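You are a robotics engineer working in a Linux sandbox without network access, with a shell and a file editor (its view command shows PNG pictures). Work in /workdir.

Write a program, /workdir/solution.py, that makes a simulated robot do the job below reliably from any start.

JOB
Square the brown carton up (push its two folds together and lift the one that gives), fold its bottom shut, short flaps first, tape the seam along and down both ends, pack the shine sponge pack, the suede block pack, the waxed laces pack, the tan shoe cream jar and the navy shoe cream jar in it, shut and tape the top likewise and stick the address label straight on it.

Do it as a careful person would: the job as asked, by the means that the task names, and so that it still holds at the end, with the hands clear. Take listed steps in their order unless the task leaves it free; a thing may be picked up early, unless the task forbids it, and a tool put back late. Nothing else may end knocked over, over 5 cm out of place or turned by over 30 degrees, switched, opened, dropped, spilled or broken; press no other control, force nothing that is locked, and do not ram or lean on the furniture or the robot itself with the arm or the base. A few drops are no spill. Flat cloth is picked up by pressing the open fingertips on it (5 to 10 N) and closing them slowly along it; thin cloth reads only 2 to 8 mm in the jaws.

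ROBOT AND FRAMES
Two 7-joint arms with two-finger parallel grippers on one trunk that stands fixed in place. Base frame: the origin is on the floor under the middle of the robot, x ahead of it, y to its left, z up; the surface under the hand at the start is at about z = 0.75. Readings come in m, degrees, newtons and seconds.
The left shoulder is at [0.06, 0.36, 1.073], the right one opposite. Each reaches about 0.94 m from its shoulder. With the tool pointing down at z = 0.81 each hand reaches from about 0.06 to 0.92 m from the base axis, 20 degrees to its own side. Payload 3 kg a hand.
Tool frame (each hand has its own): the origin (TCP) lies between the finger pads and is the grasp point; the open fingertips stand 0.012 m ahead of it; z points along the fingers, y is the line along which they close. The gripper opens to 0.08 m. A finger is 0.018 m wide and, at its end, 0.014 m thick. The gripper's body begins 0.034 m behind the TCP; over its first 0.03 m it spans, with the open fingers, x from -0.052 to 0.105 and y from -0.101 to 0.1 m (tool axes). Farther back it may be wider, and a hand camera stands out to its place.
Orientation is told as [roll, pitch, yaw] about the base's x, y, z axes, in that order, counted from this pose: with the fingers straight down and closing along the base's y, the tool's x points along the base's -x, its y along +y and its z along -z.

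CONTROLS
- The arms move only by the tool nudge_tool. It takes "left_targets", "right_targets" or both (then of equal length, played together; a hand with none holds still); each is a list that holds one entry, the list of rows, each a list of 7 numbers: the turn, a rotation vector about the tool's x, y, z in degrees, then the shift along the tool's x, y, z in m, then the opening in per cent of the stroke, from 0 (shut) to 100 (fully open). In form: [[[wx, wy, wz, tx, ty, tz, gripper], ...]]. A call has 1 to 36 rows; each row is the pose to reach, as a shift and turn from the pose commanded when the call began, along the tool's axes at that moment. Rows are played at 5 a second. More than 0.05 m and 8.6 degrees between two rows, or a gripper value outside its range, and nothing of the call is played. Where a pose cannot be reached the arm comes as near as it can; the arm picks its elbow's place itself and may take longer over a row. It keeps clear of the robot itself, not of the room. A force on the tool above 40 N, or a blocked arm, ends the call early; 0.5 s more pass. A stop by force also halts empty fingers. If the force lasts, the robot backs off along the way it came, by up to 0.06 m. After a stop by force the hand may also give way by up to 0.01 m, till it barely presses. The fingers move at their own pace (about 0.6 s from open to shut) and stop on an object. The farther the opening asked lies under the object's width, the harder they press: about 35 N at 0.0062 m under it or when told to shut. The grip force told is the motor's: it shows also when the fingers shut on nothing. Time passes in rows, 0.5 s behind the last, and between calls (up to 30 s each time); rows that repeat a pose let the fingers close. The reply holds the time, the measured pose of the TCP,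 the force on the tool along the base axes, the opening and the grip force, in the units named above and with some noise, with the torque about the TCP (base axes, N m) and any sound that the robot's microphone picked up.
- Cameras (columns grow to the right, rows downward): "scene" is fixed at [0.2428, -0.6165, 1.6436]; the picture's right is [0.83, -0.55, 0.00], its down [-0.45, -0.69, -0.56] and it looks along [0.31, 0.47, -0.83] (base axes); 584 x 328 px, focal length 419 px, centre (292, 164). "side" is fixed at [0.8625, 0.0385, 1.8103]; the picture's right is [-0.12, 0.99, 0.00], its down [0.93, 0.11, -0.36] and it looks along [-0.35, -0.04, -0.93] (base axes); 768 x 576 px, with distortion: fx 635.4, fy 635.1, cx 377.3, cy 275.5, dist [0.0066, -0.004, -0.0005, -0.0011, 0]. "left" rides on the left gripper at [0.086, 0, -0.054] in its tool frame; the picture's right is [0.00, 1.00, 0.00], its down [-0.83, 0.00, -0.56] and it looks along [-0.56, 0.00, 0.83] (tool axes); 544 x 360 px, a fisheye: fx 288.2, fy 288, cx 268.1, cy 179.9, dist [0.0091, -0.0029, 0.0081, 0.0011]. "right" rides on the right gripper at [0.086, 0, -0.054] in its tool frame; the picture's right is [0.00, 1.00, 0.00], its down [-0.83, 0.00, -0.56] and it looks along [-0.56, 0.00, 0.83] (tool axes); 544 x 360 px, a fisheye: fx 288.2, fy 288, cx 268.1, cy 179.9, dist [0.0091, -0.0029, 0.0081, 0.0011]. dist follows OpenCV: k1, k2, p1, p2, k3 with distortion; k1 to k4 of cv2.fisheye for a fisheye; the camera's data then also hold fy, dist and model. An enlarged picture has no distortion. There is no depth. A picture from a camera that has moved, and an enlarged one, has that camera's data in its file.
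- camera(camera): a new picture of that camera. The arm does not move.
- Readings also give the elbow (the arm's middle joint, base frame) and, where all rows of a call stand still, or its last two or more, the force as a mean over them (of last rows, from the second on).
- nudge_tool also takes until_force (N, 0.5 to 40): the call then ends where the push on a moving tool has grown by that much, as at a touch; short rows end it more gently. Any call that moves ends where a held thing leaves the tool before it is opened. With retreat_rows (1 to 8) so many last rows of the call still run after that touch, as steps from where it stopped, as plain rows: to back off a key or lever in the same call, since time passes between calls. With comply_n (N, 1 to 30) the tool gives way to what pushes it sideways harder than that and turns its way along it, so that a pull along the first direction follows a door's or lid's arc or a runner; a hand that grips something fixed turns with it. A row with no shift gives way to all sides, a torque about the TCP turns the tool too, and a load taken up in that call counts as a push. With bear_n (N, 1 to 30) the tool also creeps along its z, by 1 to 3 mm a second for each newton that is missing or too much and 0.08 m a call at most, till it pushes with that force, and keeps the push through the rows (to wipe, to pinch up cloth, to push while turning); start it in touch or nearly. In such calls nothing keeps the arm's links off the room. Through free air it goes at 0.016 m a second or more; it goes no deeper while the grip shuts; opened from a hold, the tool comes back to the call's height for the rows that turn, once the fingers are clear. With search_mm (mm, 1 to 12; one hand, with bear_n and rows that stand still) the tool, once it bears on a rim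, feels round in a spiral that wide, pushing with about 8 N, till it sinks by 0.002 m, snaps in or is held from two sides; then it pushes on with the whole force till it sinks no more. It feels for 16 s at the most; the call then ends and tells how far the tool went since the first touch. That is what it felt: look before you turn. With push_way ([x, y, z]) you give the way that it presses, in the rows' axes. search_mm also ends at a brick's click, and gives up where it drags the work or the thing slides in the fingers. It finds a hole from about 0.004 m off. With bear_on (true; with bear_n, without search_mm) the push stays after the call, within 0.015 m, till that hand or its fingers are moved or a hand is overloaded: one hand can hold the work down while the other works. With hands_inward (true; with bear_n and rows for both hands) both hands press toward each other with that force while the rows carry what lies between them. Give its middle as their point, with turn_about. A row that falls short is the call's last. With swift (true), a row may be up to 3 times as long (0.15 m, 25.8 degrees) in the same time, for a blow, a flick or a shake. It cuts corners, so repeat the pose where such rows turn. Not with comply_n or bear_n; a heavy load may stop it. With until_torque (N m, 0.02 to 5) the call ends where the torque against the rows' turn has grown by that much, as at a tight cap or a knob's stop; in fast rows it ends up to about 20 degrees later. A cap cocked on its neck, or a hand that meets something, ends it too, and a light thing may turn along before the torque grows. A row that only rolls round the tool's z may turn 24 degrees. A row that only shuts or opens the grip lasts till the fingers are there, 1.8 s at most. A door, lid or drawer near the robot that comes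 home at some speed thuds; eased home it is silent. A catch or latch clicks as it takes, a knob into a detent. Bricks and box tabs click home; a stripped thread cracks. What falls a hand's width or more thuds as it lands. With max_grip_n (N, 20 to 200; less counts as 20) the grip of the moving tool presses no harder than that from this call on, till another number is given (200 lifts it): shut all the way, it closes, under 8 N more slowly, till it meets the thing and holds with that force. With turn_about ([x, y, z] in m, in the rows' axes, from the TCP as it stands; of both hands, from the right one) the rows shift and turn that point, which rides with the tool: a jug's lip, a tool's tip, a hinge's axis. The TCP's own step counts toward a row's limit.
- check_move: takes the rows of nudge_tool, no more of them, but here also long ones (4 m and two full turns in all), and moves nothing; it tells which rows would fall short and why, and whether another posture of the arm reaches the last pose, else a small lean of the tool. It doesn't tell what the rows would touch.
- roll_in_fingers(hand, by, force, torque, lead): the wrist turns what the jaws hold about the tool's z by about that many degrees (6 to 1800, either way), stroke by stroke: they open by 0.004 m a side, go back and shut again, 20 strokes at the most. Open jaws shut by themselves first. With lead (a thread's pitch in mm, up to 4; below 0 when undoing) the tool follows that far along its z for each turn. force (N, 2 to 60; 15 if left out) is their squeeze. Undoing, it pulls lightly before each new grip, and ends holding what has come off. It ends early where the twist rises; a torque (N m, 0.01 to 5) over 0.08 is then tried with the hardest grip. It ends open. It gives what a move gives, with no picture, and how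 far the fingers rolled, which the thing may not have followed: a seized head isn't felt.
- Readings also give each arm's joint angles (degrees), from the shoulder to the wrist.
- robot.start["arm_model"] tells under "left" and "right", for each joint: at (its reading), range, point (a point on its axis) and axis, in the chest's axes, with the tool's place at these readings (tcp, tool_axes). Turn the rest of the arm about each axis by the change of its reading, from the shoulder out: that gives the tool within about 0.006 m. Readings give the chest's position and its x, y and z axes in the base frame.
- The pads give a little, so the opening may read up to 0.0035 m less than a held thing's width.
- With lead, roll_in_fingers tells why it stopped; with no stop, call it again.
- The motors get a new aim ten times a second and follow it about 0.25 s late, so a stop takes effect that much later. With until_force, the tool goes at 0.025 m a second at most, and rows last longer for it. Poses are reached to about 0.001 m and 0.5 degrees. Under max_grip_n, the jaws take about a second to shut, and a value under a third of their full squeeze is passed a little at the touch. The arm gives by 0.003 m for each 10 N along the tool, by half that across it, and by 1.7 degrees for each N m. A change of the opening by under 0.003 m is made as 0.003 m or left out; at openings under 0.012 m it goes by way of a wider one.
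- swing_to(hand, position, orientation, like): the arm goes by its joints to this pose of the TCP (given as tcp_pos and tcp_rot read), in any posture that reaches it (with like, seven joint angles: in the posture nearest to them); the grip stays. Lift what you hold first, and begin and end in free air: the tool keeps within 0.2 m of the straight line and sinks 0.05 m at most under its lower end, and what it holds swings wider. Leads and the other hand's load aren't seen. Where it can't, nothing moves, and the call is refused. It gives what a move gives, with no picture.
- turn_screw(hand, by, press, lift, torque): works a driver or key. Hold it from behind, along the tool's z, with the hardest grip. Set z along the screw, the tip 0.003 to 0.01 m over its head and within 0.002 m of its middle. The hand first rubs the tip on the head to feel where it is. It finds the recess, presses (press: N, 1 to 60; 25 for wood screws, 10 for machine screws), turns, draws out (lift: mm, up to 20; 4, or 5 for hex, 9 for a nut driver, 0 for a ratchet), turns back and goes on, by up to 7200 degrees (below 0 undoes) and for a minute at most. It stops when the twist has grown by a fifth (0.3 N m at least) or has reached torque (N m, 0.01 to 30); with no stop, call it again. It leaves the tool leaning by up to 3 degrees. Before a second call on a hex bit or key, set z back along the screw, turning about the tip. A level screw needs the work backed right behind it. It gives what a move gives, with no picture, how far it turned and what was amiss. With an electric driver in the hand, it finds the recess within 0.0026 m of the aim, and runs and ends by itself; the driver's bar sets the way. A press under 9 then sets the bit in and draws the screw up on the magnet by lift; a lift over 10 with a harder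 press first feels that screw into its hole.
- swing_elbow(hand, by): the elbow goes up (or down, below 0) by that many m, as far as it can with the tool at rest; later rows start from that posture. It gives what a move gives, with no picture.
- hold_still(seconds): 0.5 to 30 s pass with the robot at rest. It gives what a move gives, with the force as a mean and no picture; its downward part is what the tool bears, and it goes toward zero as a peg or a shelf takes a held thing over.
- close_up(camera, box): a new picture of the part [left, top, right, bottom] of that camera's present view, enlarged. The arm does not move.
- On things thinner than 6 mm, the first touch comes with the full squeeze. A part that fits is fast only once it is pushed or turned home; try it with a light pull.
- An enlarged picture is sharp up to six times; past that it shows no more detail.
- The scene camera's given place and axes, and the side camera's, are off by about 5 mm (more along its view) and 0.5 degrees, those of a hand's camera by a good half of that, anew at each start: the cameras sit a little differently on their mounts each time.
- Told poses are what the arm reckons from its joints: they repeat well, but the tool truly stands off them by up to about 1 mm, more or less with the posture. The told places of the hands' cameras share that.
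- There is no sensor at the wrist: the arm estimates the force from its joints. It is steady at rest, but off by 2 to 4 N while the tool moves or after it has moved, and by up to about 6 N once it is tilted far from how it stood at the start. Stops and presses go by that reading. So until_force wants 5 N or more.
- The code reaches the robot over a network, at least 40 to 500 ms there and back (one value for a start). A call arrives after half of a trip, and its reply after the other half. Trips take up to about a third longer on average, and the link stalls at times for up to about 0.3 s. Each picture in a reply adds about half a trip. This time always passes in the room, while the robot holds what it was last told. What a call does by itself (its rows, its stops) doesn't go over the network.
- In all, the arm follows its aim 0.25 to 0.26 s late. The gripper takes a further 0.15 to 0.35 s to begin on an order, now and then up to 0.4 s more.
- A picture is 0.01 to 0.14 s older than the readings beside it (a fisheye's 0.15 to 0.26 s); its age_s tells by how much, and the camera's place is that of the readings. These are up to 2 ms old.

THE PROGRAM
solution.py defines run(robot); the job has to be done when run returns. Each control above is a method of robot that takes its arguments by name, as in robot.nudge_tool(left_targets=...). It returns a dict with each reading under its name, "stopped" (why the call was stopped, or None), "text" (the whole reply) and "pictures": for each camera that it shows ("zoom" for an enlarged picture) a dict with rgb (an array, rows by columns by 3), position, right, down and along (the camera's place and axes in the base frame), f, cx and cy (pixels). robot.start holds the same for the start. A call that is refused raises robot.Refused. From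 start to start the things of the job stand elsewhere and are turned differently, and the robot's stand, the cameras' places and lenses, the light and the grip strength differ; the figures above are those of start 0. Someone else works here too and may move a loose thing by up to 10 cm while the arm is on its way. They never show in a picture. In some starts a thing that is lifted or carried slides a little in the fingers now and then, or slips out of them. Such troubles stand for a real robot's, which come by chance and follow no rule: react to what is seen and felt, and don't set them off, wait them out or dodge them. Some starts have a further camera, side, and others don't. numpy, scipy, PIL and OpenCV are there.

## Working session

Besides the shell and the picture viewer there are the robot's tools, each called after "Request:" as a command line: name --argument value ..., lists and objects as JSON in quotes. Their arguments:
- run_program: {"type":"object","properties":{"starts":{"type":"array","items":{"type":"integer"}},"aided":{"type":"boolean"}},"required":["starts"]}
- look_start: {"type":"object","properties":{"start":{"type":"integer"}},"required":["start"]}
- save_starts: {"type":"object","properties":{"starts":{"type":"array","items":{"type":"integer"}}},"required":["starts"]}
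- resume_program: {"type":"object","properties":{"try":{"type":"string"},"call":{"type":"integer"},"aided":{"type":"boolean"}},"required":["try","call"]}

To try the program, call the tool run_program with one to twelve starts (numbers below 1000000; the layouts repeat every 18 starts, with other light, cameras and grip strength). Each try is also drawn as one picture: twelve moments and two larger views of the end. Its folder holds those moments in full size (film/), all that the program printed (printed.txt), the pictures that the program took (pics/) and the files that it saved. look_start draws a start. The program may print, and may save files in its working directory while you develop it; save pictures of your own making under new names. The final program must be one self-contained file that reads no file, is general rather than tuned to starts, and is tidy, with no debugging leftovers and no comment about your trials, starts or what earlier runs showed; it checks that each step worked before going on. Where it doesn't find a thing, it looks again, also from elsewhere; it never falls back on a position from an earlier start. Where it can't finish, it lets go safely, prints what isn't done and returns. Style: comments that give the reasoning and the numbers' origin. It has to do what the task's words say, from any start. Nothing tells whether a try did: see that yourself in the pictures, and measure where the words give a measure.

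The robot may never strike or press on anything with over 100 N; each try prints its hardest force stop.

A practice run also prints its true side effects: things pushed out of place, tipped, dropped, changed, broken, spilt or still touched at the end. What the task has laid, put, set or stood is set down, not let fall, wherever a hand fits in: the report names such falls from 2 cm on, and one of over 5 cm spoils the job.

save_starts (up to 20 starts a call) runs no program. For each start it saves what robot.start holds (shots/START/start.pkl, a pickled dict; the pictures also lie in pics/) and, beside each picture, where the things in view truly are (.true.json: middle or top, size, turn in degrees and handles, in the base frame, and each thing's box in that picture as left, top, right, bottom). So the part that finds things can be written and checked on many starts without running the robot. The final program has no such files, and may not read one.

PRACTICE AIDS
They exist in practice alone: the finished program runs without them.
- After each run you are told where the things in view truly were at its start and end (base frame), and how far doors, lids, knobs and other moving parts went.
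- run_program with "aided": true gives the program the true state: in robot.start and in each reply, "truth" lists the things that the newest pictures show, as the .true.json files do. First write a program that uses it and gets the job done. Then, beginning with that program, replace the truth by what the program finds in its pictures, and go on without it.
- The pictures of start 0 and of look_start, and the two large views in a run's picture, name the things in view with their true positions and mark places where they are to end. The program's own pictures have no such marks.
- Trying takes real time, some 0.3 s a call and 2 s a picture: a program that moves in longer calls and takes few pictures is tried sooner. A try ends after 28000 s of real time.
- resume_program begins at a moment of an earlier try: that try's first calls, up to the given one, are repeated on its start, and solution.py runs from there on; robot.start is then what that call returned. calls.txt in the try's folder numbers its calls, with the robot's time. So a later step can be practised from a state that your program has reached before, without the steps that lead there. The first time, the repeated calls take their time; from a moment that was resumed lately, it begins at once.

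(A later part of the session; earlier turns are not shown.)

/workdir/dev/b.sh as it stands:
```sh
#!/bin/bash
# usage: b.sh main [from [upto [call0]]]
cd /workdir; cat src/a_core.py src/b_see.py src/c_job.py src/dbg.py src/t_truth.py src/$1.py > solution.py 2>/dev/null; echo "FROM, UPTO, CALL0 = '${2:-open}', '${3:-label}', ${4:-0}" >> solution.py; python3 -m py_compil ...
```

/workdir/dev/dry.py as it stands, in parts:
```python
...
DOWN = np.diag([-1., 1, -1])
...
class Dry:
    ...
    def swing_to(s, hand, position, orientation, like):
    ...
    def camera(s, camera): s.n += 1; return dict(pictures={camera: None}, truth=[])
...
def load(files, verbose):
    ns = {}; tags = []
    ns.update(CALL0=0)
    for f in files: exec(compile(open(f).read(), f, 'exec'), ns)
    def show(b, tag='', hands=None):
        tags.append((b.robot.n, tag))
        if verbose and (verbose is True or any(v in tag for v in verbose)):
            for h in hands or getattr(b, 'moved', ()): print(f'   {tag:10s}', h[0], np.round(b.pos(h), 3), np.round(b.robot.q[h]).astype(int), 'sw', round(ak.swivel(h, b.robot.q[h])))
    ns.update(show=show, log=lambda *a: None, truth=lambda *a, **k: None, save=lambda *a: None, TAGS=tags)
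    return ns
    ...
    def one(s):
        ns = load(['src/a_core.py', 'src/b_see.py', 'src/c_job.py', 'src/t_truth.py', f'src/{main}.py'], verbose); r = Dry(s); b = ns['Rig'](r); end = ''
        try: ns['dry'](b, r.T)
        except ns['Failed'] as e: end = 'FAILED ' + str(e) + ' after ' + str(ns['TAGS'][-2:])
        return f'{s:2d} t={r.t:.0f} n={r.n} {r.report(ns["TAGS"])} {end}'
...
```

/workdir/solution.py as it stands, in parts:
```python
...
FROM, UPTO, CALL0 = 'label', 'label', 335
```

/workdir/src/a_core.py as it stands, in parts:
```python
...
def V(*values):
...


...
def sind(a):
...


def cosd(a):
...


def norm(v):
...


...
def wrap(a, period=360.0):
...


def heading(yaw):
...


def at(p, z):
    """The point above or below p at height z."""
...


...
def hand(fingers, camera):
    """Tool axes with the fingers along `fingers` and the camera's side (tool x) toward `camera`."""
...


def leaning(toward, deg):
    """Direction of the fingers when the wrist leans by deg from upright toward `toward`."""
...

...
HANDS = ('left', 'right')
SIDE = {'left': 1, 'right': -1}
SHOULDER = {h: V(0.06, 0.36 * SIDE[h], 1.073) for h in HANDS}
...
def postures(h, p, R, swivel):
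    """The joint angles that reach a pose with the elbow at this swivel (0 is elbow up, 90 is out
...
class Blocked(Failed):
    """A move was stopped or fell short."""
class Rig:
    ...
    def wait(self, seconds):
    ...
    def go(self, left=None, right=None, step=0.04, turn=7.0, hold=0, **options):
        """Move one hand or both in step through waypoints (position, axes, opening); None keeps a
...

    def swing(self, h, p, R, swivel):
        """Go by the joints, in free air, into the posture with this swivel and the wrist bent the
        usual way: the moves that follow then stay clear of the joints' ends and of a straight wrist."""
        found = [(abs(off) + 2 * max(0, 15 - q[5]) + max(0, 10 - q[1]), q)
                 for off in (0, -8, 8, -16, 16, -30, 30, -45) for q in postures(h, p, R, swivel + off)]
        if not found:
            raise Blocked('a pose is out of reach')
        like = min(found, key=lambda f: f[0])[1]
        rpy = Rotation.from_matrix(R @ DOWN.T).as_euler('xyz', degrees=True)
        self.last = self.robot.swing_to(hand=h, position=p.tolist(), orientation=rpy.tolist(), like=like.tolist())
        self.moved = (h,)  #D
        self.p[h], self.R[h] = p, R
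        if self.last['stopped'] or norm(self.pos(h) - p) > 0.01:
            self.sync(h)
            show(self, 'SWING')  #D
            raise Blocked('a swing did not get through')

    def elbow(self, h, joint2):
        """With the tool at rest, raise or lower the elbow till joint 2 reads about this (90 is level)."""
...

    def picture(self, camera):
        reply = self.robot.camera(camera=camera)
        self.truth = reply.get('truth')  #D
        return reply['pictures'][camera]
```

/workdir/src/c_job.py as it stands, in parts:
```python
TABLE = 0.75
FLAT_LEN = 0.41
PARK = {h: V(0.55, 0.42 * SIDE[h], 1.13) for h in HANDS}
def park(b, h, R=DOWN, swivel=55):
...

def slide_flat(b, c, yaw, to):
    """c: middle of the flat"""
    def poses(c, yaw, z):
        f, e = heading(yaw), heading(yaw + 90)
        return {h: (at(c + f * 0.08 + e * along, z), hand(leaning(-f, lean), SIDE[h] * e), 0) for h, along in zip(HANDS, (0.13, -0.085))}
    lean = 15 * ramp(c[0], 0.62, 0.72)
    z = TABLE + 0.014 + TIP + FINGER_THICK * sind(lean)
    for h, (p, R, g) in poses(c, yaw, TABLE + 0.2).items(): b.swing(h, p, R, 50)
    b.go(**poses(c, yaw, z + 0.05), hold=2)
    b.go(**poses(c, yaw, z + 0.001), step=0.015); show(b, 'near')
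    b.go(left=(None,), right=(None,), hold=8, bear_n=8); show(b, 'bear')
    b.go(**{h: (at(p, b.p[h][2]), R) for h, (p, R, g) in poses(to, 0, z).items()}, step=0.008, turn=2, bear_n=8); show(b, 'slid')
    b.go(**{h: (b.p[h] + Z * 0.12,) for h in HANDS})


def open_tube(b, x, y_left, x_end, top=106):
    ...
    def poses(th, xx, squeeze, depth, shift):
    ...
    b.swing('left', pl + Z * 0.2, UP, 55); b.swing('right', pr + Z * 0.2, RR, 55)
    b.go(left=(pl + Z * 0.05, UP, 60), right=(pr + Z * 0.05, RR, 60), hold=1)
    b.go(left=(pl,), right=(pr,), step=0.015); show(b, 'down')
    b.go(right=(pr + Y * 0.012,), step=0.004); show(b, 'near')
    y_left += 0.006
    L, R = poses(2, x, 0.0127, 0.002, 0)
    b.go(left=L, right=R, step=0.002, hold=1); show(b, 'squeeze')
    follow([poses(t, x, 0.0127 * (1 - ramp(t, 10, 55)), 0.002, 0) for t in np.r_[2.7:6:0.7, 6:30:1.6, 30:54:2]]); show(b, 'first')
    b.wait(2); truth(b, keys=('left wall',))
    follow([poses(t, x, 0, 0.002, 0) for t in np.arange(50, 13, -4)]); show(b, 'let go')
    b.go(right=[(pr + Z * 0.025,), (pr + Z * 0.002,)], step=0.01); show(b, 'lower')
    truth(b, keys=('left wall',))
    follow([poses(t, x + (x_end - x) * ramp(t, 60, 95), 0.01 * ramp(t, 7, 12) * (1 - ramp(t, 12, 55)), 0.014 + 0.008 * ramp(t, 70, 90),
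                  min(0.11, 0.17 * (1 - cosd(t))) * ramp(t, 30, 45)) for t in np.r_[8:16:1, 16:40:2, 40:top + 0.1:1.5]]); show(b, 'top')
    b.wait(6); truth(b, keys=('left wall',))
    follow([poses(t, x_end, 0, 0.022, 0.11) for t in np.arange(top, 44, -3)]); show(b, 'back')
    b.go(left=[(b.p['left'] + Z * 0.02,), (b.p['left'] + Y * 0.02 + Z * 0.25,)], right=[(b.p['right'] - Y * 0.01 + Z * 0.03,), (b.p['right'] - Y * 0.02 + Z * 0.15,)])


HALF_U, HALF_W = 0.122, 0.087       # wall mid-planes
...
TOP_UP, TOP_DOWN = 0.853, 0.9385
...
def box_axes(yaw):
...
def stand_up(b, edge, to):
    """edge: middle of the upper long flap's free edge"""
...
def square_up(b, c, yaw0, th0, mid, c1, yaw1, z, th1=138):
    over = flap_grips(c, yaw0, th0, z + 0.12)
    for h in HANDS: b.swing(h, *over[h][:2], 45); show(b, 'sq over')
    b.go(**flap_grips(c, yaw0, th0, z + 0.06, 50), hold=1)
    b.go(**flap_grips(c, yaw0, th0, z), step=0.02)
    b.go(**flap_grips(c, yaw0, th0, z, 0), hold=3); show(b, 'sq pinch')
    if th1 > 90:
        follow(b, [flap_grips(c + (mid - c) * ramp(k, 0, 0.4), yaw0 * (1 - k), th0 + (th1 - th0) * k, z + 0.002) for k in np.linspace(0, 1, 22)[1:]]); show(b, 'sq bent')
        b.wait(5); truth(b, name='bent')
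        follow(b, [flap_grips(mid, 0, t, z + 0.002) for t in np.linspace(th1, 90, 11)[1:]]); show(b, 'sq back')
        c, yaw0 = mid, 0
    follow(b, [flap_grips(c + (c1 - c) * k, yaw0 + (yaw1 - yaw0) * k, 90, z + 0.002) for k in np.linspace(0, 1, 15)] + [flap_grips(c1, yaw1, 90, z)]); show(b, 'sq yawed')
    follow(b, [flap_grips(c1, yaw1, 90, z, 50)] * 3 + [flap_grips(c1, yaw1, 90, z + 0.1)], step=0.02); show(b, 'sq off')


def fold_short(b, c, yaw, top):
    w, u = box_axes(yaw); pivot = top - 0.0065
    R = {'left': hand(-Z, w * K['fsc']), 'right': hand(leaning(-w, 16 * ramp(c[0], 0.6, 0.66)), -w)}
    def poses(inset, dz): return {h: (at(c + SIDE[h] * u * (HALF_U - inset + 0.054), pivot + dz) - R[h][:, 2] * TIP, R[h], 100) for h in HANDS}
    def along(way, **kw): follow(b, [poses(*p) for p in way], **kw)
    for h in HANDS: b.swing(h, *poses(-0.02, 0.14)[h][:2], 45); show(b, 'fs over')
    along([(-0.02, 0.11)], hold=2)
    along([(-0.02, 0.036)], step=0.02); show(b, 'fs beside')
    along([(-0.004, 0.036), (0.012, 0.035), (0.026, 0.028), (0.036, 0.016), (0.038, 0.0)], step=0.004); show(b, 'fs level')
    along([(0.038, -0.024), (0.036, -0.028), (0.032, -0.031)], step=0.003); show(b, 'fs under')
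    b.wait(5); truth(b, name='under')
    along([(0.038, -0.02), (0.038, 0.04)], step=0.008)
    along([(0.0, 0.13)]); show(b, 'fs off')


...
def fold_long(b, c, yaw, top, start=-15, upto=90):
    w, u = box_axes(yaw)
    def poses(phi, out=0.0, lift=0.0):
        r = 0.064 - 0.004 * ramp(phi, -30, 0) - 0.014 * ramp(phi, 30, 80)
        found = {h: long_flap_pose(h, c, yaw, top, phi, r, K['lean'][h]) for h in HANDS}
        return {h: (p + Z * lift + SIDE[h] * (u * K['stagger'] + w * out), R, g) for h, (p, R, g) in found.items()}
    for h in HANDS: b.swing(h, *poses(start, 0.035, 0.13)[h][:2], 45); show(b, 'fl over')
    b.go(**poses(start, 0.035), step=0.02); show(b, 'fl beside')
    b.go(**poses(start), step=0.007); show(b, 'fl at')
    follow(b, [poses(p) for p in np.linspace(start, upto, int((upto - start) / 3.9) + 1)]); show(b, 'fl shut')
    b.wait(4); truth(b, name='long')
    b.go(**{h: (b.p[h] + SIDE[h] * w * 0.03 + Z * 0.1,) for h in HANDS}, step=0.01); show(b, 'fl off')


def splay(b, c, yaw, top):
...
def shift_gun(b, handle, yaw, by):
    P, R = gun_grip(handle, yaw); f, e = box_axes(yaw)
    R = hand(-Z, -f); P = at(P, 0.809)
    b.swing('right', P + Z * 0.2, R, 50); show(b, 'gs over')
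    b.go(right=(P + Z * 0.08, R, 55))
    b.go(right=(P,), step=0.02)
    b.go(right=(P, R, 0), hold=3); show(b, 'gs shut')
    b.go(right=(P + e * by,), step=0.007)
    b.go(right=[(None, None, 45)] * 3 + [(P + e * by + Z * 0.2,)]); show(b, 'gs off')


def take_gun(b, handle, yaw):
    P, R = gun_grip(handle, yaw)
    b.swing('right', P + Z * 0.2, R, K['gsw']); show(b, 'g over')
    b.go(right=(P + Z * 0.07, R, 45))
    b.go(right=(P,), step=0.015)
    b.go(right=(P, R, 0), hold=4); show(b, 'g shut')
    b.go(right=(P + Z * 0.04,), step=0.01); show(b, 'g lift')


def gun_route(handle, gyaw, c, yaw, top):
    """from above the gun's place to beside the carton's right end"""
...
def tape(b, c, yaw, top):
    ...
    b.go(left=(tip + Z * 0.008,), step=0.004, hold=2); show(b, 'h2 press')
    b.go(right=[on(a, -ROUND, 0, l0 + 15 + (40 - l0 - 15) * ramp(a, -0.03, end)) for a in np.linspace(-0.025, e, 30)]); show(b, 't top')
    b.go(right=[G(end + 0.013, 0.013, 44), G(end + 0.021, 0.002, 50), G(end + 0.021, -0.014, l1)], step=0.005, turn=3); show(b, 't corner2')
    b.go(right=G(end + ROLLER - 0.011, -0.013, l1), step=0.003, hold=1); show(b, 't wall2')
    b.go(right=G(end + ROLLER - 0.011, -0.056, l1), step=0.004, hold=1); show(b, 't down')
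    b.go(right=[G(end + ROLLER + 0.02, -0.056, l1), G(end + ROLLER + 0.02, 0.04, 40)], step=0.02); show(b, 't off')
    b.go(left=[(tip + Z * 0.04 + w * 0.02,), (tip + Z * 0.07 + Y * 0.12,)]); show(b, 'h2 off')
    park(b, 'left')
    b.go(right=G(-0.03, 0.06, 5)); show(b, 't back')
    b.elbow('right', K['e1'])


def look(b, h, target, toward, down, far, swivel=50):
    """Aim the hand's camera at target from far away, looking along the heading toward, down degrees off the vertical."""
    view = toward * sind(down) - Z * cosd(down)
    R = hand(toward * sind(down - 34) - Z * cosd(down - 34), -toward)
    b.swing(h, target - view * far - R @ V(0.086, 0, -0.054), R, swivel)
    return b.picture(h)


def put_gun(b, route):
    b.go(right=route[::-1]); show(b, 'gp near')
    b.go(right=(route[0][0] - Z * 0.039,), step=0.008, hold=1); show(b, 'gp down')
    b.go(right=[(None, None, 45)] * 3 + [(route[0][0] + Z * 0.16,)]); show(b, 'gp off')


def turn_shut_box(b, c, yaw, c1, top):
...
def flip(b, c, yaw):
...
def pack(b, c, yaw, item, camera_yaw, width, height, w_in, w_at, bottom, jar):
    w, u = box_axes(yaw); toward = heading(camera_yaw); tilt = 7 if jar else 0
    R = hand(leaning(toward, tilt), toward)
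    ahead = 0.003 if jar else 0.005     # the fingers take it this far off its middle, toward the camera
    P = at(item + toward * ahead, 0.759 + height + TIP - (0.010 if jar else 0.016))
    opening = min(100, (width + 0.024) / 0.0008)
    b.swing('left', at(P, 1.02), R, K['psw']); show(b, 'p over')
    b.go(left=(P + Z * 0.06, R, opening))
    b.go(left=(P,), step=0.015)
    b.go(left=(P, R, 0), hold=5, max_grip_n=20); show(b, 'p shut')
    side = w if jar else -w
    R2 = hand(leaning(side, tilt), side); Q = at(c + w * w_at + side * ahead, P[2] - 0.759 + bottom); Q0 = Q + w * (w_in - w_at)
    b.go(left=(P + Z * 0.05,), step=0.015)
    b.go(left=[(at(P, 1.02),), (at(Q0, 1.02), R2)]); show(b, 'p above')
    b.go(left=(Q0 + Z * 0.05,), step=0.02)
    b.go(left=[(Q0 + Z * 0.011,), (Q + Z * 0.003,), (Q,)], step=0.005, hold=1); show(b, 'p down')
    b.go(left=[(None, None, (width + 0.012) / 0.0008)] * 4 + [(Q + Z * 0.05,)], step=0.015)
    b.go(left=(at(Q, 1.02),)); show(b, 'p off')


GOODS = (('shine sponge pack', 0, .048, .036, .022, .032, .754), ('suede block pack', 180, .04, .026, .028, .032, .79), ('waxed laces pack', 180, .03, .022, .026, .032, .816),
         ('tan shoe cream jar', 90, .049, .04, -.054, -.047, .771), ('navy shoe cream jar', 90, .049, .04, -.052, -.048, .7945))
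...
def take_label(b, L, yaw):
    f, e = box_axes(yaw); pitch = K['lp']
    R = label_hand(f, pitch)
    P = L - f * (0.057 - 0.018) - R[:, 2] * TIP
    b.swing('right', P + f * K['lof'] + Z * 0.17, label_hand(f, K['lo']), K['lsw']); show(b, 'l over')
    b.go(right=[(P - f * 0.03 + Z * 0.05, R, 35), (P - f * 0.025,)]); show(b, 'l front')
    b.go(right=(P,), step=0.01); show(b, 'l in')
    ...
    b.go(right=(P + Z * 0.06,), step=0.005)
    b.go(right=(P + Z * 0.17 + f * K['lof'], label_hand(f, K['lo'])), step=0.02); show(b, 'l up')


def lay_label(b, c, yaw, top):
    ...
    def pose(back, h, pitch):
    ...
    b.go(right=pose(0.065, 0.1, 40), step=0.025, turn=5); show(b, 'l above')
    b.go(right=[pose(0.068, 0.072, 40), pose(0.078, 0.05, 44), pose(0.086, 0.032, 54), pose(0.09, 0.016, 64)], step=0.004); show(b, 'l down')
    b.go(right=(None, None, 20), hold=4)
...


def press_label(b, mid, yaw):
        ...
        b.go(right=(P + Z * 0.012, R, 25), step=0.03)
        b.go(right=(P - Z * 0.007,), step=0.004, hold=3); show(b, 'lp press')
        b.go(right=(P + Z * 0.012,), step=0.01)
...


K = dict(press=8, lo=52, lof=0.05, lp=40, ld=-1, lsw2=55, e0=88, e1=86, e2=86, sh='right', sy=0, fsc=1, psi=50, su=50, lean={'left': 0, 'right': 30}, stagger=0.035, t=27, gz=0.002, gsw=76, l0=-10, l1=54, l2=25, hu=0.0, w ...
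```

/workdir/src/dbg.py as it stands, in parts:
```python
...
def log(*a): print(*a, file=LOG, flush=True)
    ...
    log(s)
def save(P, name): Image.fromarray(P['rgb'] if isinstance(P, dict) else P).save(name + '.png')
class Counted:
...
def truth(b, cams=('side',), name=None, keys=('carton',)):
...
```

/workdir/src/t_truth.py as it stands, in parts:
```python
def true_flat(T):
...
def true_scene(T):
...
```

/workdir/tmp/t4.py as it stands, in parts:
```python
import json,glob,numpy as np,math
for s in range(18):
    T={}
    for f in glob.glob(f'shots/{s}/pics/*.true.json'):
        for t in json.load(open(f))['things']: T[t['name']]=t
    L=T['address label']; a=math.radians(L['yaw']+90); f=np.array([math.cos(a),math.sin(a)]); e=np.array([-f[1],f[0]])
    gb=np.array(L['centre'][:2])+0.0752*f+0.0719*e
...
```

View /workdir/tmp/a.png

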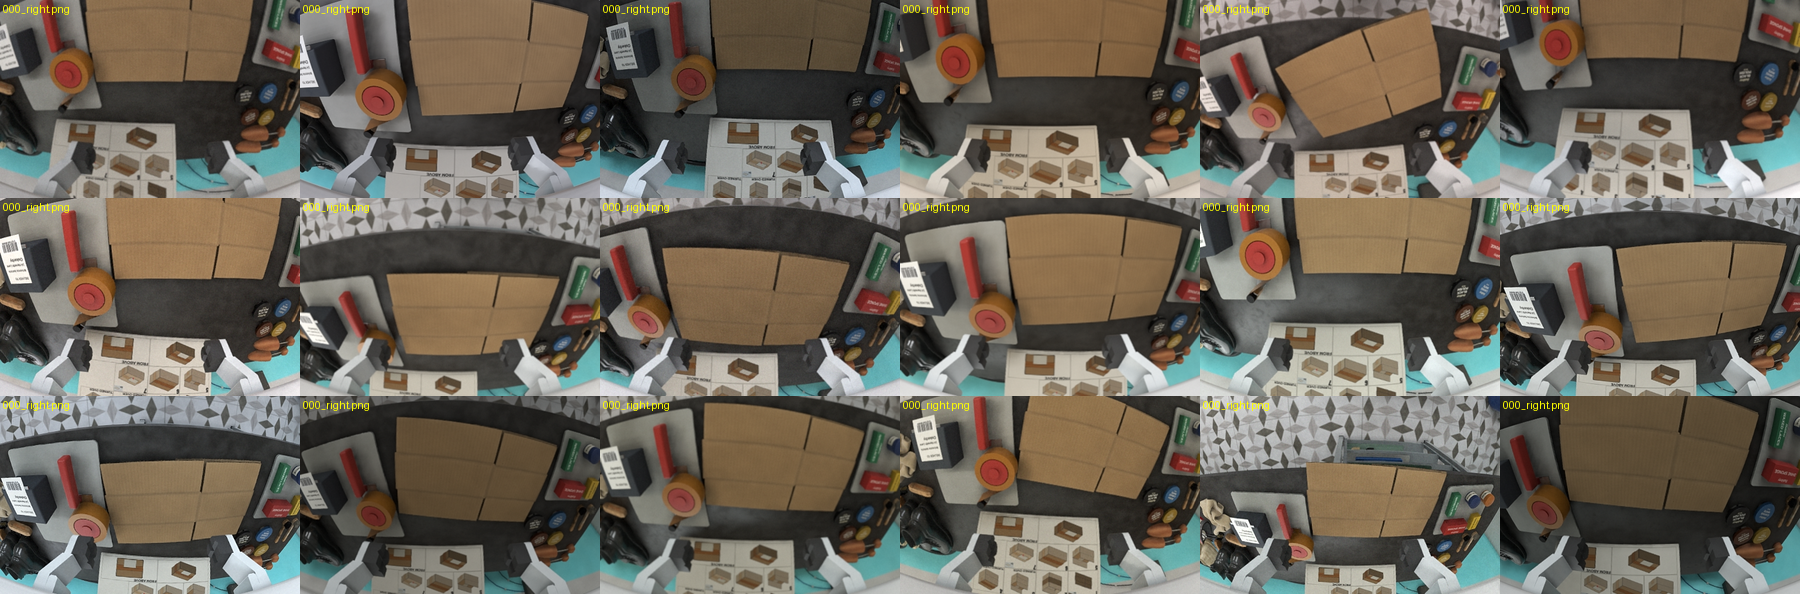

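```bash
cd /workdir; grep -i -h "refus" runs/038_start5/log.txt runs/043_start5/log.txt | cut -c1-400; python3 - <<'E'
s=open('src/c_job.py').read()
old=s[s.index("def look("):s.index("def put_gun")]
s=s.replace(old,'')
s=s.replace("def slide_flat(",'''CAMERA_AT, CAMERA_TILT = V(0.086, 0, -0.054), 34


def aim(b, h, target, azimuth, down, far, swivel=45):
    """Bring the hand's camera `far` from the target, on its side `azimuth`, looking `down` degrees off the vertical."""
    side = heading(azimuth)
    R = hand(leaning(side, down - CAMERA_TILT), side)
    b.swing(h, target + (side * sind(down) + Z * cosd(down)) * far - R @ CAMERA_AT, R, swivel); show(b, 'aim')
    if b.g[h] < 99: b.go(**{h: (None, None, 100)})


def watch(b, c, top, tag=''):
    for h in HANDS: aim(b, h, at(c, max(TABLE + 0.03, top - 0.06)), SIDE[h] * K['waz'], 36, 0.46, K['wsw'])
    return [b.picture(h, tag) for h in HANDS]


def survey(b):
    out = []
    for h in HANDS:
        for azimuth, down in K['sv']:
            aim(b, h, V(0.6, 0.27 * SIDE[h], TABLE), azimuth * SIDE[h], down, 0.42); out.append(b.picture(h, 'survey'))
    return out


def slide_flat(''',1)
s=s.replace("K = dict(","K = dict(waz=128, wsw=45, sv=((-110, 25), (180, 30), (180, 2), (90, 25)), ")
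s=s.replace("b.go(**poses(c, yaw, z + 0.05), hold=2)","b.go(**poses(c, yaw, z + 0.05), hold=2); b.picture('left', 'flat hover')")
s=s.replace("b.go(right=(P + Z * 0.08, R, 55))","b.go(right=(P + Z * 0.08, R, 55)); b.picture('right', 'gs hover')")
s=s.replace("b.go(right=(P + Z * 0.07, R, 45))","b.go(right=(P + Z * 0.07, R, 45)); b.picture('right', 'g hover')")
s=s.replace("step=0.01); show(b, 'g lift')","step=0.01); show(b, 'g lift'); b.picture('right', 'g held')")
s=s.replace("b.go(left=(P + Z * 0.06, R, opening))","b.go(left=(P + Z * 0.06, R, opening)); b.picture('left', 'p hover')")
s=s.replace("b.go(left=(at(Q, 1.02),)); show(b, 'p off')","b.go(left=(at(Q, 1.02), None, 100), max_grip_n=200); show(b, 'p off'); b.picture('left', 'p in')")
s=s.replace("show(b, 'l up')","show(b, 'l up'); b.picture('right', 'l held')")
s=s.replace("show(b, 'l over')","show(b, 'l over'); b.picture('right', 'l hover')")
s=s.replace("pose(0.09, 0.016, 64)","pose(0.09, 0.02, 64)").replace("P - Z * 0.007,","P - Z * 0.003,")
s=s.replace("show(b, 't back')","show(b, 't back'); b.picture('right', 'g held2')")
s=s.replace("b.wait(2); truth(b, keys=('left wall',))","b.wait(2)").replace("    truth(b, keys=('left wall',))\n","").replace("b.wait(6); truth(b, keys=('left wall',))","b.wait(6)")
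s=s.replace("b.wait(5); truth(b, name='bent')","b.wait(5)").replace("b.wait(5); truth(b, name='under')","b.wait(5)").replace("b.wait(4); truth(b, name='long')","b.wait(4)")
open('src/c_job.py','w').write(s)

s=open('src/a_core.py').read()
s=s.replace('''    def picture(self, camera):
        reply = self.robot.camera(camera=camera)
        self.truth = reply.get('truth')  #D
''','''    def picture(self, camera, tag=''):
        reply = self.robot.camera(camera=camera)
        self.truth = reply.get('truth'); record(self, camera, tag, reply)  #D
''')
s=s.replace('''        self.last = self.robot.swing_to(hand=h, position=p.tolist(), orientation=rpy.tolist(), like=like.tolist())
''','''        try:
            self.last = self.robot.swing_to(hand=h, position=p.tolist(), orientation=rpy.tolist(), like=like.tolist())
        except self.robot.Refused as why:
            log('REFUSED', h, p.round(3), like.round(), self.last[h + '_joint angles'], why)  #D
            if not detour:
                raise Blocked(f'a swing was refused ({why})')
            self.swing(h, PARK[h] + Z * 0.1, DOWN, 50, False)
            return self.swing(h, p, R, swivel, False)
''').replace("def swing(self, h, p, R, swivel):","def swing(self, h, p, R, swivel, detour=True):")
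open('src/a_core.py','w').write(s)

s=open('src/dbg.py').read()
s=s.replace("def save(","""import json
VIEWS = open('views.json', 'w'); KNOWN = {}
def record(b, camera, tag, reply):
    KNOWN.update({t['name']: t for t in reply.get('truth') or []})
    print(json.dumps(dict(n=b.robot.n, camera=camera, tag=tag, truth=reply.get('truth'), width=reply.get(camera + '_grip_width'), pos=reply.get(camera + '_tcp_pos'), rot=reply.get(camera + '_tcp_rot')), default=lambda a: np.asarray(a).tolist()), file=VIEWS, flush=True)
def save(""",1)
open('src/dbg.py','w').write(s)
s=open('dev/dry.py').read()
s=s.replace("save=lambda *a: None,","save=lambda *a: None, record=lambda *a: None,")
open('dev/dry.py','w').write(s)
E
cat > src/m3.py <<'E'
STAGES = 'open stand square fold shift tape flip splay pack fold2 tape2 label'.split()
def brief(T, keys=('carton',)):
    out = []
    for n, t in T.items():
        if any(k in n for k in keys) and 'leaflet' not in n and 'inside' not in n:
            n = n.replace('brown carton ', '').replace('brown carton', 'C').replace(' flap', '').replace('bottom', 'bot')
            out.append(f"{n}={t['now']:.0f}" if 'now' in t else f"{n}@{t.get('centre', t.get('top'))} y{t.get('yaw')} t{t.get('tilt')}".replace(', ', ','))
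    return '; '.join(out)
def main(b, DRY=None):
    import os
    todo = STAGES[STAGES.index(FROM):STAGES.index(UPTO) + 1] if not DRY else os.environ.get('S', ' '.join(STAGES)).split()
    def stage(n):
        if n in todo: log(f'=== {n} begins after call {b.robot.n}')
        return n in todo
    def ignore(*names):
        if DRY: b.robot.ignore = set(names)
    def seen(c, top, tag, need='brown carton'):
        if not DRY: KNOWN.clear()
        watch(b, c, top, tag)
        if DRY: return DRY
        for cam in ('side', 'scene'):
            if need not in KNOWN:
                try: b.picture(cam, 'extra')
                except b.robot.Refused: pass
        log(f'[{b.robot.n}] {tag}:', brief(KNOWN)); return dict(KNOWN)
    def theta(T): return ([t['now'] if 'back' not in n else 180 - t['now'] for n, t in T.items() if n.endswith('wall')] + [90])[0]
    def box(c, yaw, top, tag, th=90):
        T = seen(c, top, tag)
        if DRY: return c, yaw, th
        th = theta(T); F = V(*T['brown carton']['centre']); yaw = wrap(T['brown carton']['yaw'] + 65, 180) + 25; w, u = box_axes(yaw); s = 1 if F[2] > 0.85 else -1
        c1 = at(F + s * HALF_W * (w * sind(th) - u * cosd(th)), 0); log('   box', c1.round(4), yaw, th, 'Fz', F[2], 'off', (c1 - at(c, 0)).round(4))
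        return c1, yaw, th
    def gun(h2, gy):
        aim(b, 'right', at(h2 + V(0.06, -0.04, 0), 0.8), 180, 10, 0.3); b.picture('right', 'gun')
        if DRY: return h2, gy
        t = KNOWN['red tape gun']; log('   gun', t['handles'][0], t['yaw']); return V(*t['handles'][0]), t['yaw']
    park(b, 'right'); park(b, 'left')
    if 'open' in todo: survey(b)
    else:
        for cam in ('left', 'right', 'scene'): b.picture(cam, 'extra')
    T = DRY or {t['name']: t for t in b.robot.start.get('truth') or []}
    if not DRY: T.update(KNOWN)
    handle, gyaw, right, left = true_scene(T)
    near = min(handle[0] - 0.09, T['order board']['centre'][0] - 0.1125)
    work = V(max(0.58, near + 0.075), np.clip(-0.045, right + 0.195, left - 0.16), 0); psi = K['psi']
    mid = V(work[0], (left + right) / 2, 0); log('work', work, 'mid', mid, 'handle', handle)
    def flat(T):
        if DRY or 'brown carton' not in T: return true_flat(T)
        t = T['brown carton']; yaw = t['yaw'] + 90
        return at(V(*t['centre']) - heading(yaw + 90) * 0.085, TABLE), yaw
    if stage('open'):
        c, yaw = flat(T); slack = left - right - FLAT_LEN
        to = V(handle[0] - 0.04, right + FLAT_LEN / 2 + max(0.003, (slack - 0.034) / 2), TABLE)
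        c, yaw = flat(seen(c, TABLE, 'flat'))
        for attempt in range(3):
            slide_flat(b, c, yaw, to); c, yaw = flat(seen(to, TABLE, 'slid'))
            if DRY: c, yaw = to, 0
            log('to', to, 'is', c, yaw)
            if norm(c - to) < 0.012 and abs(yaw) < 2.5: break
        x = max(c[0], 0.6)
        open_tube(b, c[0], c[1] + FLAT_LEN / 2, x)
    if stage('stand'):
        T2 = seen(V(max(0.6, handle[0] - 0.04), mid[1] - 0.07, 0), 0.89, 'open')
        th, F = (50, V(x, to[1] - 0.026, 0.752)) if DRY else (theta(T2), V(*T2['brown carton']['centre']))
        edge = F + V(-0.1355, -0.17 * cosd(th) + 0.055, 0.17 * sind(th) + 0.004)
        park(b, 'left'); stand_up(b, edge, mid + V(0.065, 0, 0))
    if stage('square'):
        c, yaw, th = box(mid, 0, 1.022, 'stood', 55); square_up(b, c, yaw, th, mid, work, psi, TABLE + 0.245)
    if stage('fold'):
        c, yaw, th = box(work, psi, 1.022, 'squared'); fold_short(b, c, yaw, TOP_DOWN)
        c, yaw, th = box(work, psi, 1.022, 'short'); fold_long(b, c, yaw, TOP_DOWN)
    h2 = handle + heading(gyaw + 90) * 0.028
    def taping(top, name):
        c, yaw, th = box(work, psi, top + 0.06, name + '0'); park(b, 'left'); h3, gy = gun(h2, gyaw); ignore('handle', 'gun')
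        take_gun(b, h3, gy); route = gun_route(h3, gy, c, yaw, top); b.go(right=route); show(b, 'route')
        tape(b, c, yaw, top); put_gun(b, route); ignore(); c, yaw, _ = box(c, yaw, top, name + '1'); w, u = box_axes(yaw)
        aim(b, 'right', at(c - u * 0.1, top - 0.02), yaw - K['taz'], 48, 0.27); b.picture('right', name + ' end')
        aim(b, 'left', at(c + u * 0.1, top - 0.02), yaw + 75, 48, 0.27); b.picture('left', name + ' end')
        return c, yaw
    if stage('shift'):
        park(b, 'left'); ignore('handle', 'gun'); shift_gun(b, *gun(handle, gyaw), 0.028); ignore()
    if DRY:
        for n in ('gun', 'handle'): c_, h_, y_ = b.robot.O[n]; b.robot.O[n] = (c_ + h2 - handle, h_, y_)
    c, yaw = work, psi
    if stage('tape'): c, yaw = taping(TOP_DOWN, 'tape')
    if stage('flip'):
        if 'tape' not in todo: c, yaw, th = box(work, psi, TOP_DOWN, 'tape1')
        turn_shut_box(b, c, yaw, mid, TOP_DOWN)
        c, yaw, th = box(mid, 0, TOP_DOWN, 'turned'); flip(b, c, yaw)
        c, yaw, th = box(mid, 0, 0.937, 'flipped'); square_up(b, c, yaw, 90, mid, work, psi, TOP_UP + 0.06, 90)
    if stage('splay'):
        c, yaw, th = box(work, psi, 0.937, 'yawed'); splay(b, c, yaw, TOP_UP)
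    if stage('pack'):
        c, yaw, th = box(work, psi, 0.937, 'splayed'); park(b, 'right')
        for n, cy, *rest in GOODS:
            aim(b, 'left', V(*T[n]['centre']), 180, 10, 0.27); b.picture('left', 'item')
            if not DRY: T.update(KNOWN); log('   ', brief({n: T[n]}, (n,)))
            if DRY: b.robot.ignore |= {n.split()[0]}
            pack(b, c, yaw, V(*T[n]['centre']), cy + (wrap(T[n]['yaw'] + 90 * ('sponge' in n), 180) - 90 * ('sponge' in n) if 'pack' in n else 0), *rest, 'jar' in n)
    if stage('fold2'):
        c, yaw, th = box(work, psi, 0.937, 'packed'); log(DRY or brief(KNOWN, ('pack', 'jar'))); fold_short(b, c, yaw, TOP_UP)
        c, yaw, th = box(work, psi, 0.937, 'short2'); fold_long(b, c, yaw, TOP_UP, -48)
    if stage('tape2'): c, yaw = taping(TOP_UP, 'top')
    if stage('label'):
        if 'tape2' not in todo: c, yaw, th = box(work, psi, TOP_UP, 'top1')
        park(b, 'left'); aim(b, 'right', V(*T['address label']['centre']), 180, 10, 0.27); b.picture('right', 'label')
        if not DRY: T.update(KNOWN)
        ignore('feeder'); take_label(b, V(*T['address label']['centre']), T['address label']['yaw'] + 90); ignore(); lay_label(b, c, yaw, TOP_UP)
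        c, yaw, th = box(c, yaw, TOP_UP, 'laid'); park(b, 'left')
        press_label(b, at(c + heading(yaw) * K['lw'] if DRY else KNOWN['address label']['centre'], TOP_UP), yaw)
        box(c, yaw, TOP_UP, 'end'); log(DRY or brief(KNOWN, ('address',)))
    log('=== end after call', b.robot.n)
def dry(b, T):
    import os
    K.update(eval(os.environ.get('K', '{}'))); main(b, T)
E
sed -i 's/K = dict(/K = dict(taz=115, /' src/c_job.py; time python3 dev/dry.py m3 4,5,14,16,1,11 | cut -c1-900
```

```text
ABORT Refused('it found no way there; nothing moved')
ABORT Refused('it found no way there; nothing moved')
 4 t=893 n=403 aim: r swing sinks -0.140; aim: l swing sinks -0.133; gp near: r limit j2 0.500; gp down: r limit j2 3; gp off: r limit j2 3; f beside: r hits gun 0.003; f clamp: r hits gun 0.003; f off: r hits gun 0.005; sq yawed: l limit j7 0.778; sq off: l limit j7 0.778; p shut: l limit j7 0.500; p above: l limit j7 2; fs beside: r hits leaflet -0.001; fs level: r hits leaflet -0.002; l over: r swing sinks -0.054; aim: arms -0.044 
 5 t=887 n=401 aim: r swing sinks -0.128; aim: l swing sinks -0.155; gp near: r limit j2 2; f beside: r hits gun 0.003; f clamp: r hits gun 0.003; f down: r hits gun -0.001; f off: r hits gun 0.001; p shut: l limit j7 0.500; p above: l limit j7 2; fs beside: r hits leaflet 0.003; fs level: r hits leaflet 0.006; l over: r swing sinks -0.050; l front: r limit j5 2; aim: arms -0.043 
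14 t=503 n=218 aim: r swing sinks -0.122; aim: l swing sinks -0.153; g over: r swing sinks -0.078; gp near: r limit j2 2; gp down: r limit j2 3; gp off: r limit j2 3 FAILED a pose is out of reach after [(214, 'aim'), (215, 'aim')]
16 t=253 n=108 aim: r swing sinks -0.149; aim: l swing sinks -0.148; su front: r limit j5 0.500; su in: r limit j5 0.500; su shut: r limit j5 0.500; su lift: r limit j5 2 FAILED a pose is out of reach after [(105, 'fl shut'), (107, 'fl off')]
 1 t=890 n=403 aim: r swing sinks -0.103; aim: l swing sinks -0.132; su front: r limit j4 0.500; g over: r swing sinks -0.061; gp near: r limit j2 0.500; gp down: r limit j2 0.500; gp off: r limit j2 0.500; sq yawed: l limit j7 2; sq off: l limit j7 2; l over: r swing sinks -0.069; aim: arms -0.044 
11 t=889 n=402 aim: r swing sinks -0.098; aim: l swing sinks -0.117; g over: r swing sinks -0.072; gp near: r limit j2 2; p shut: l limit j7 0.500; p above: l limit j7 0.916; l over: r swing sinks -0.072; aim: arms -0.044 
real	0m20.194s
user	0m38.088s
sys	0m0.121s
```

```bash
cd /workdir; python3 - <<'E'
s=open('src/c_job.py').read()
old=s[s.index("    side = heading(azimuth)\n"):s.index("def survey")]
s=s.replace(old,'''    home = math.degrees(math.atan2(*(SHOULDER[h] - target)[1::-1]))
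    for nearer in (0, 0.1, 0.2, 0.35, 0.5, 1):
        side = heading(azimuth + wrap(home - azimuth) * nearer)
        R = hand(leaning(side, down - CAMERA_TILT), side)
        p = target + (side * sind(down) + Z * cosd(down)) * far - R @ CAMERA_AT
        if any(True for q in postures(h, p, R, swivel)):
            break
    b.swing(h, p, R, swivel); show(b, f'aim {nearer or ""}')
    if b.g[h] < 99: b.go(**{h: (None, None, 100)})


def watch(b, c, top, tag=''):
    for h in sorted(HANDS, key=lambda h: norm(b.p[h] - at(c, top))): aim(b, h, at(c, max(TABLE + 0.03, top - 0.06)), SIDE[h] * K['waz'], 36, 0.46, K['wsw'])
    return [b.picture(h, tag) for h in HANDS]


''')
s=s.replace("b.go(right=route[::-1]); show(b, 'gp near')","b.go(right=route[:0:-1]); b.elbow('right', K['e3']); b.go(right=route[0]); show(b, 'gp near')").replace("K = dict(","K = dict(e3=70, ")
open('src/c_job.py','w').write(s)
s=open('src/m3.py').read()
s=s.replace("180, 10, 0.3)","180, 30, 0.3)").replace("180, 10, 0.27)","180, 30, 0.27)")
open('src/m3.py','w').write(s)
E
time python3 dev/dry.py m3 all | sed -E 's/aim : [rl] swing sinks -0.1[0-9]+; //g' | cut -c1-700
```

```text
 0 t=897 n=407 gp near: r limit j2 0.500; f beside: r hits gun 0.003; f clamp: r hits gun 0.003; f down: r hits gun -0.001; f off: r hits gun 0.001; sq yawed: l limit j7 0.781; sq off: l limit j7 0.781; p shut: l limit j7 0.500; p above: l limit j7 2 
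 1 t=895 n=407 su front: r limit j4 0.500; gp near: r limit j2 0.500; sq yawed: l limit j7 2; sq off: l limit j7 2 
 2 t=893 n=406 gp near: r limit j2 2; p shut: l limit j7 0.500; p above: l limit j7 0.885 
 3 t=897 n=407 gp near: r limit j2 0.500; sq yawed: l limit j7 0.803; sq off: l limit j7 0.803; p shut: l limit j7 0.500; p above: l limit j7 1 
 4 t=899 n=407 gp near: r limit j2 0.500; f beside: r hits gun 0.003; f clamp: r hits gun 0.003; f off: r hits gun 0.005; sq yawed: l limit j7 0.778; sq off: l limit j7 0.778; p shut: l limit j7 0.500; p above: l limit j7 2; fs beside: r hits leaflet -0.001; fs level: r hits leaflet -0.002 
 5 t=893 n=405 gp near: r limit j2 2; f beside: r hits gun 0.003; f clamp: r hits gun 0.003; f down: r hits gun -0.001; f off: r hits gun 0.001; p shut: l limit j7 0.500; p above: l limit j7 2; fs beside: r hits leaflet 0.003; fs level: r hits leaflet 0.006; l front: r limit j5 2 
 6 t=893 n=406 gp near: r limit j2 0.500; sq yawed: l limit j7 0.775; sq off: l limit j7 0.775; p shut: l limit j7 0.500; p above: l limit j7 1 
 7 t=895 n=407 gp near: r limit j2 0.500; sq yawed: l limit j7 1; sq off: l limit j7 1 
 8 t=896 n=406 aim : r swing sinks -0.094; gp near: r limit j2 2; sq yawed: l limit j7 0.931; sq off: l limit j7 0.931; p shut: l limit j7 0.500; p above: l limit j7 1 
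 9 t=894 n=406 gp near: r limit j2 0.500; sq yawed: l limit j7 0.787; sq off: l limit j7 0.787; p shut: l limit j7 0.500; p above: l limit j7 1 
10 t=897 n=407 gp near: r limit j2 0.566; f beside: r hits gun 0.003; f clamp: r hits gun 0.003; f down: r hits gun 0.004; f off: r hits gun 0.001; sq yawed: l limit j7 0.805; sq off: l limit j7 0.805; p shut: l limit j7 0.500; p above: l limit j7 1 
11 t=894 n=406 aim : r swing sinks -0.098; gp near: r limit j2 2; p shut: l limit j7 0.500; p above: l limit j7 0.916 
12 t=893 n=405 gp near: r limit j2 0.500; p shut: l limit j7 0.500; p above: l limit j7 0.655; t down: r limit j5 2 
13 t=897 n=407 gp near: r limit j2 0.500; sq yawed: l limit j7 1; sq off: l limit j7 1; p shut: l limit j7 0.500; p above: l limit j7 1 
14 t=892 n=405 gp near: r limit j2 0.500; t down: r limit j5 2 
15 t=895 n=406 gp near: r limit j2 2; sq yawed: l limit j7 0.965; sq off: l limit j7 0.965; p shut: l limit j7 0.500; p above: l limit j7 1 
16 t=888 n=405 su front: r limit j5 0.500; su in: r limit j5 0.500; su shut: r limit j5 0.500; su lift: r limit j5 2; t down: r limit j5 0.991; t off: r limit j5 2; gp near: r limit j2 0.500 
17 t=895 n=407 gp near: r limit j2 0.500; sq yawed: l limit j7 1; sq off: l limit j7 1; p shut: l limit j7 0.500; p above: l limit j7 1 
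real	1m16.668s
user	2m29.315s
sys	0m0.087s
```

```bash
cd /workdir; dev/b.sh m3
```

```text
built m3
```

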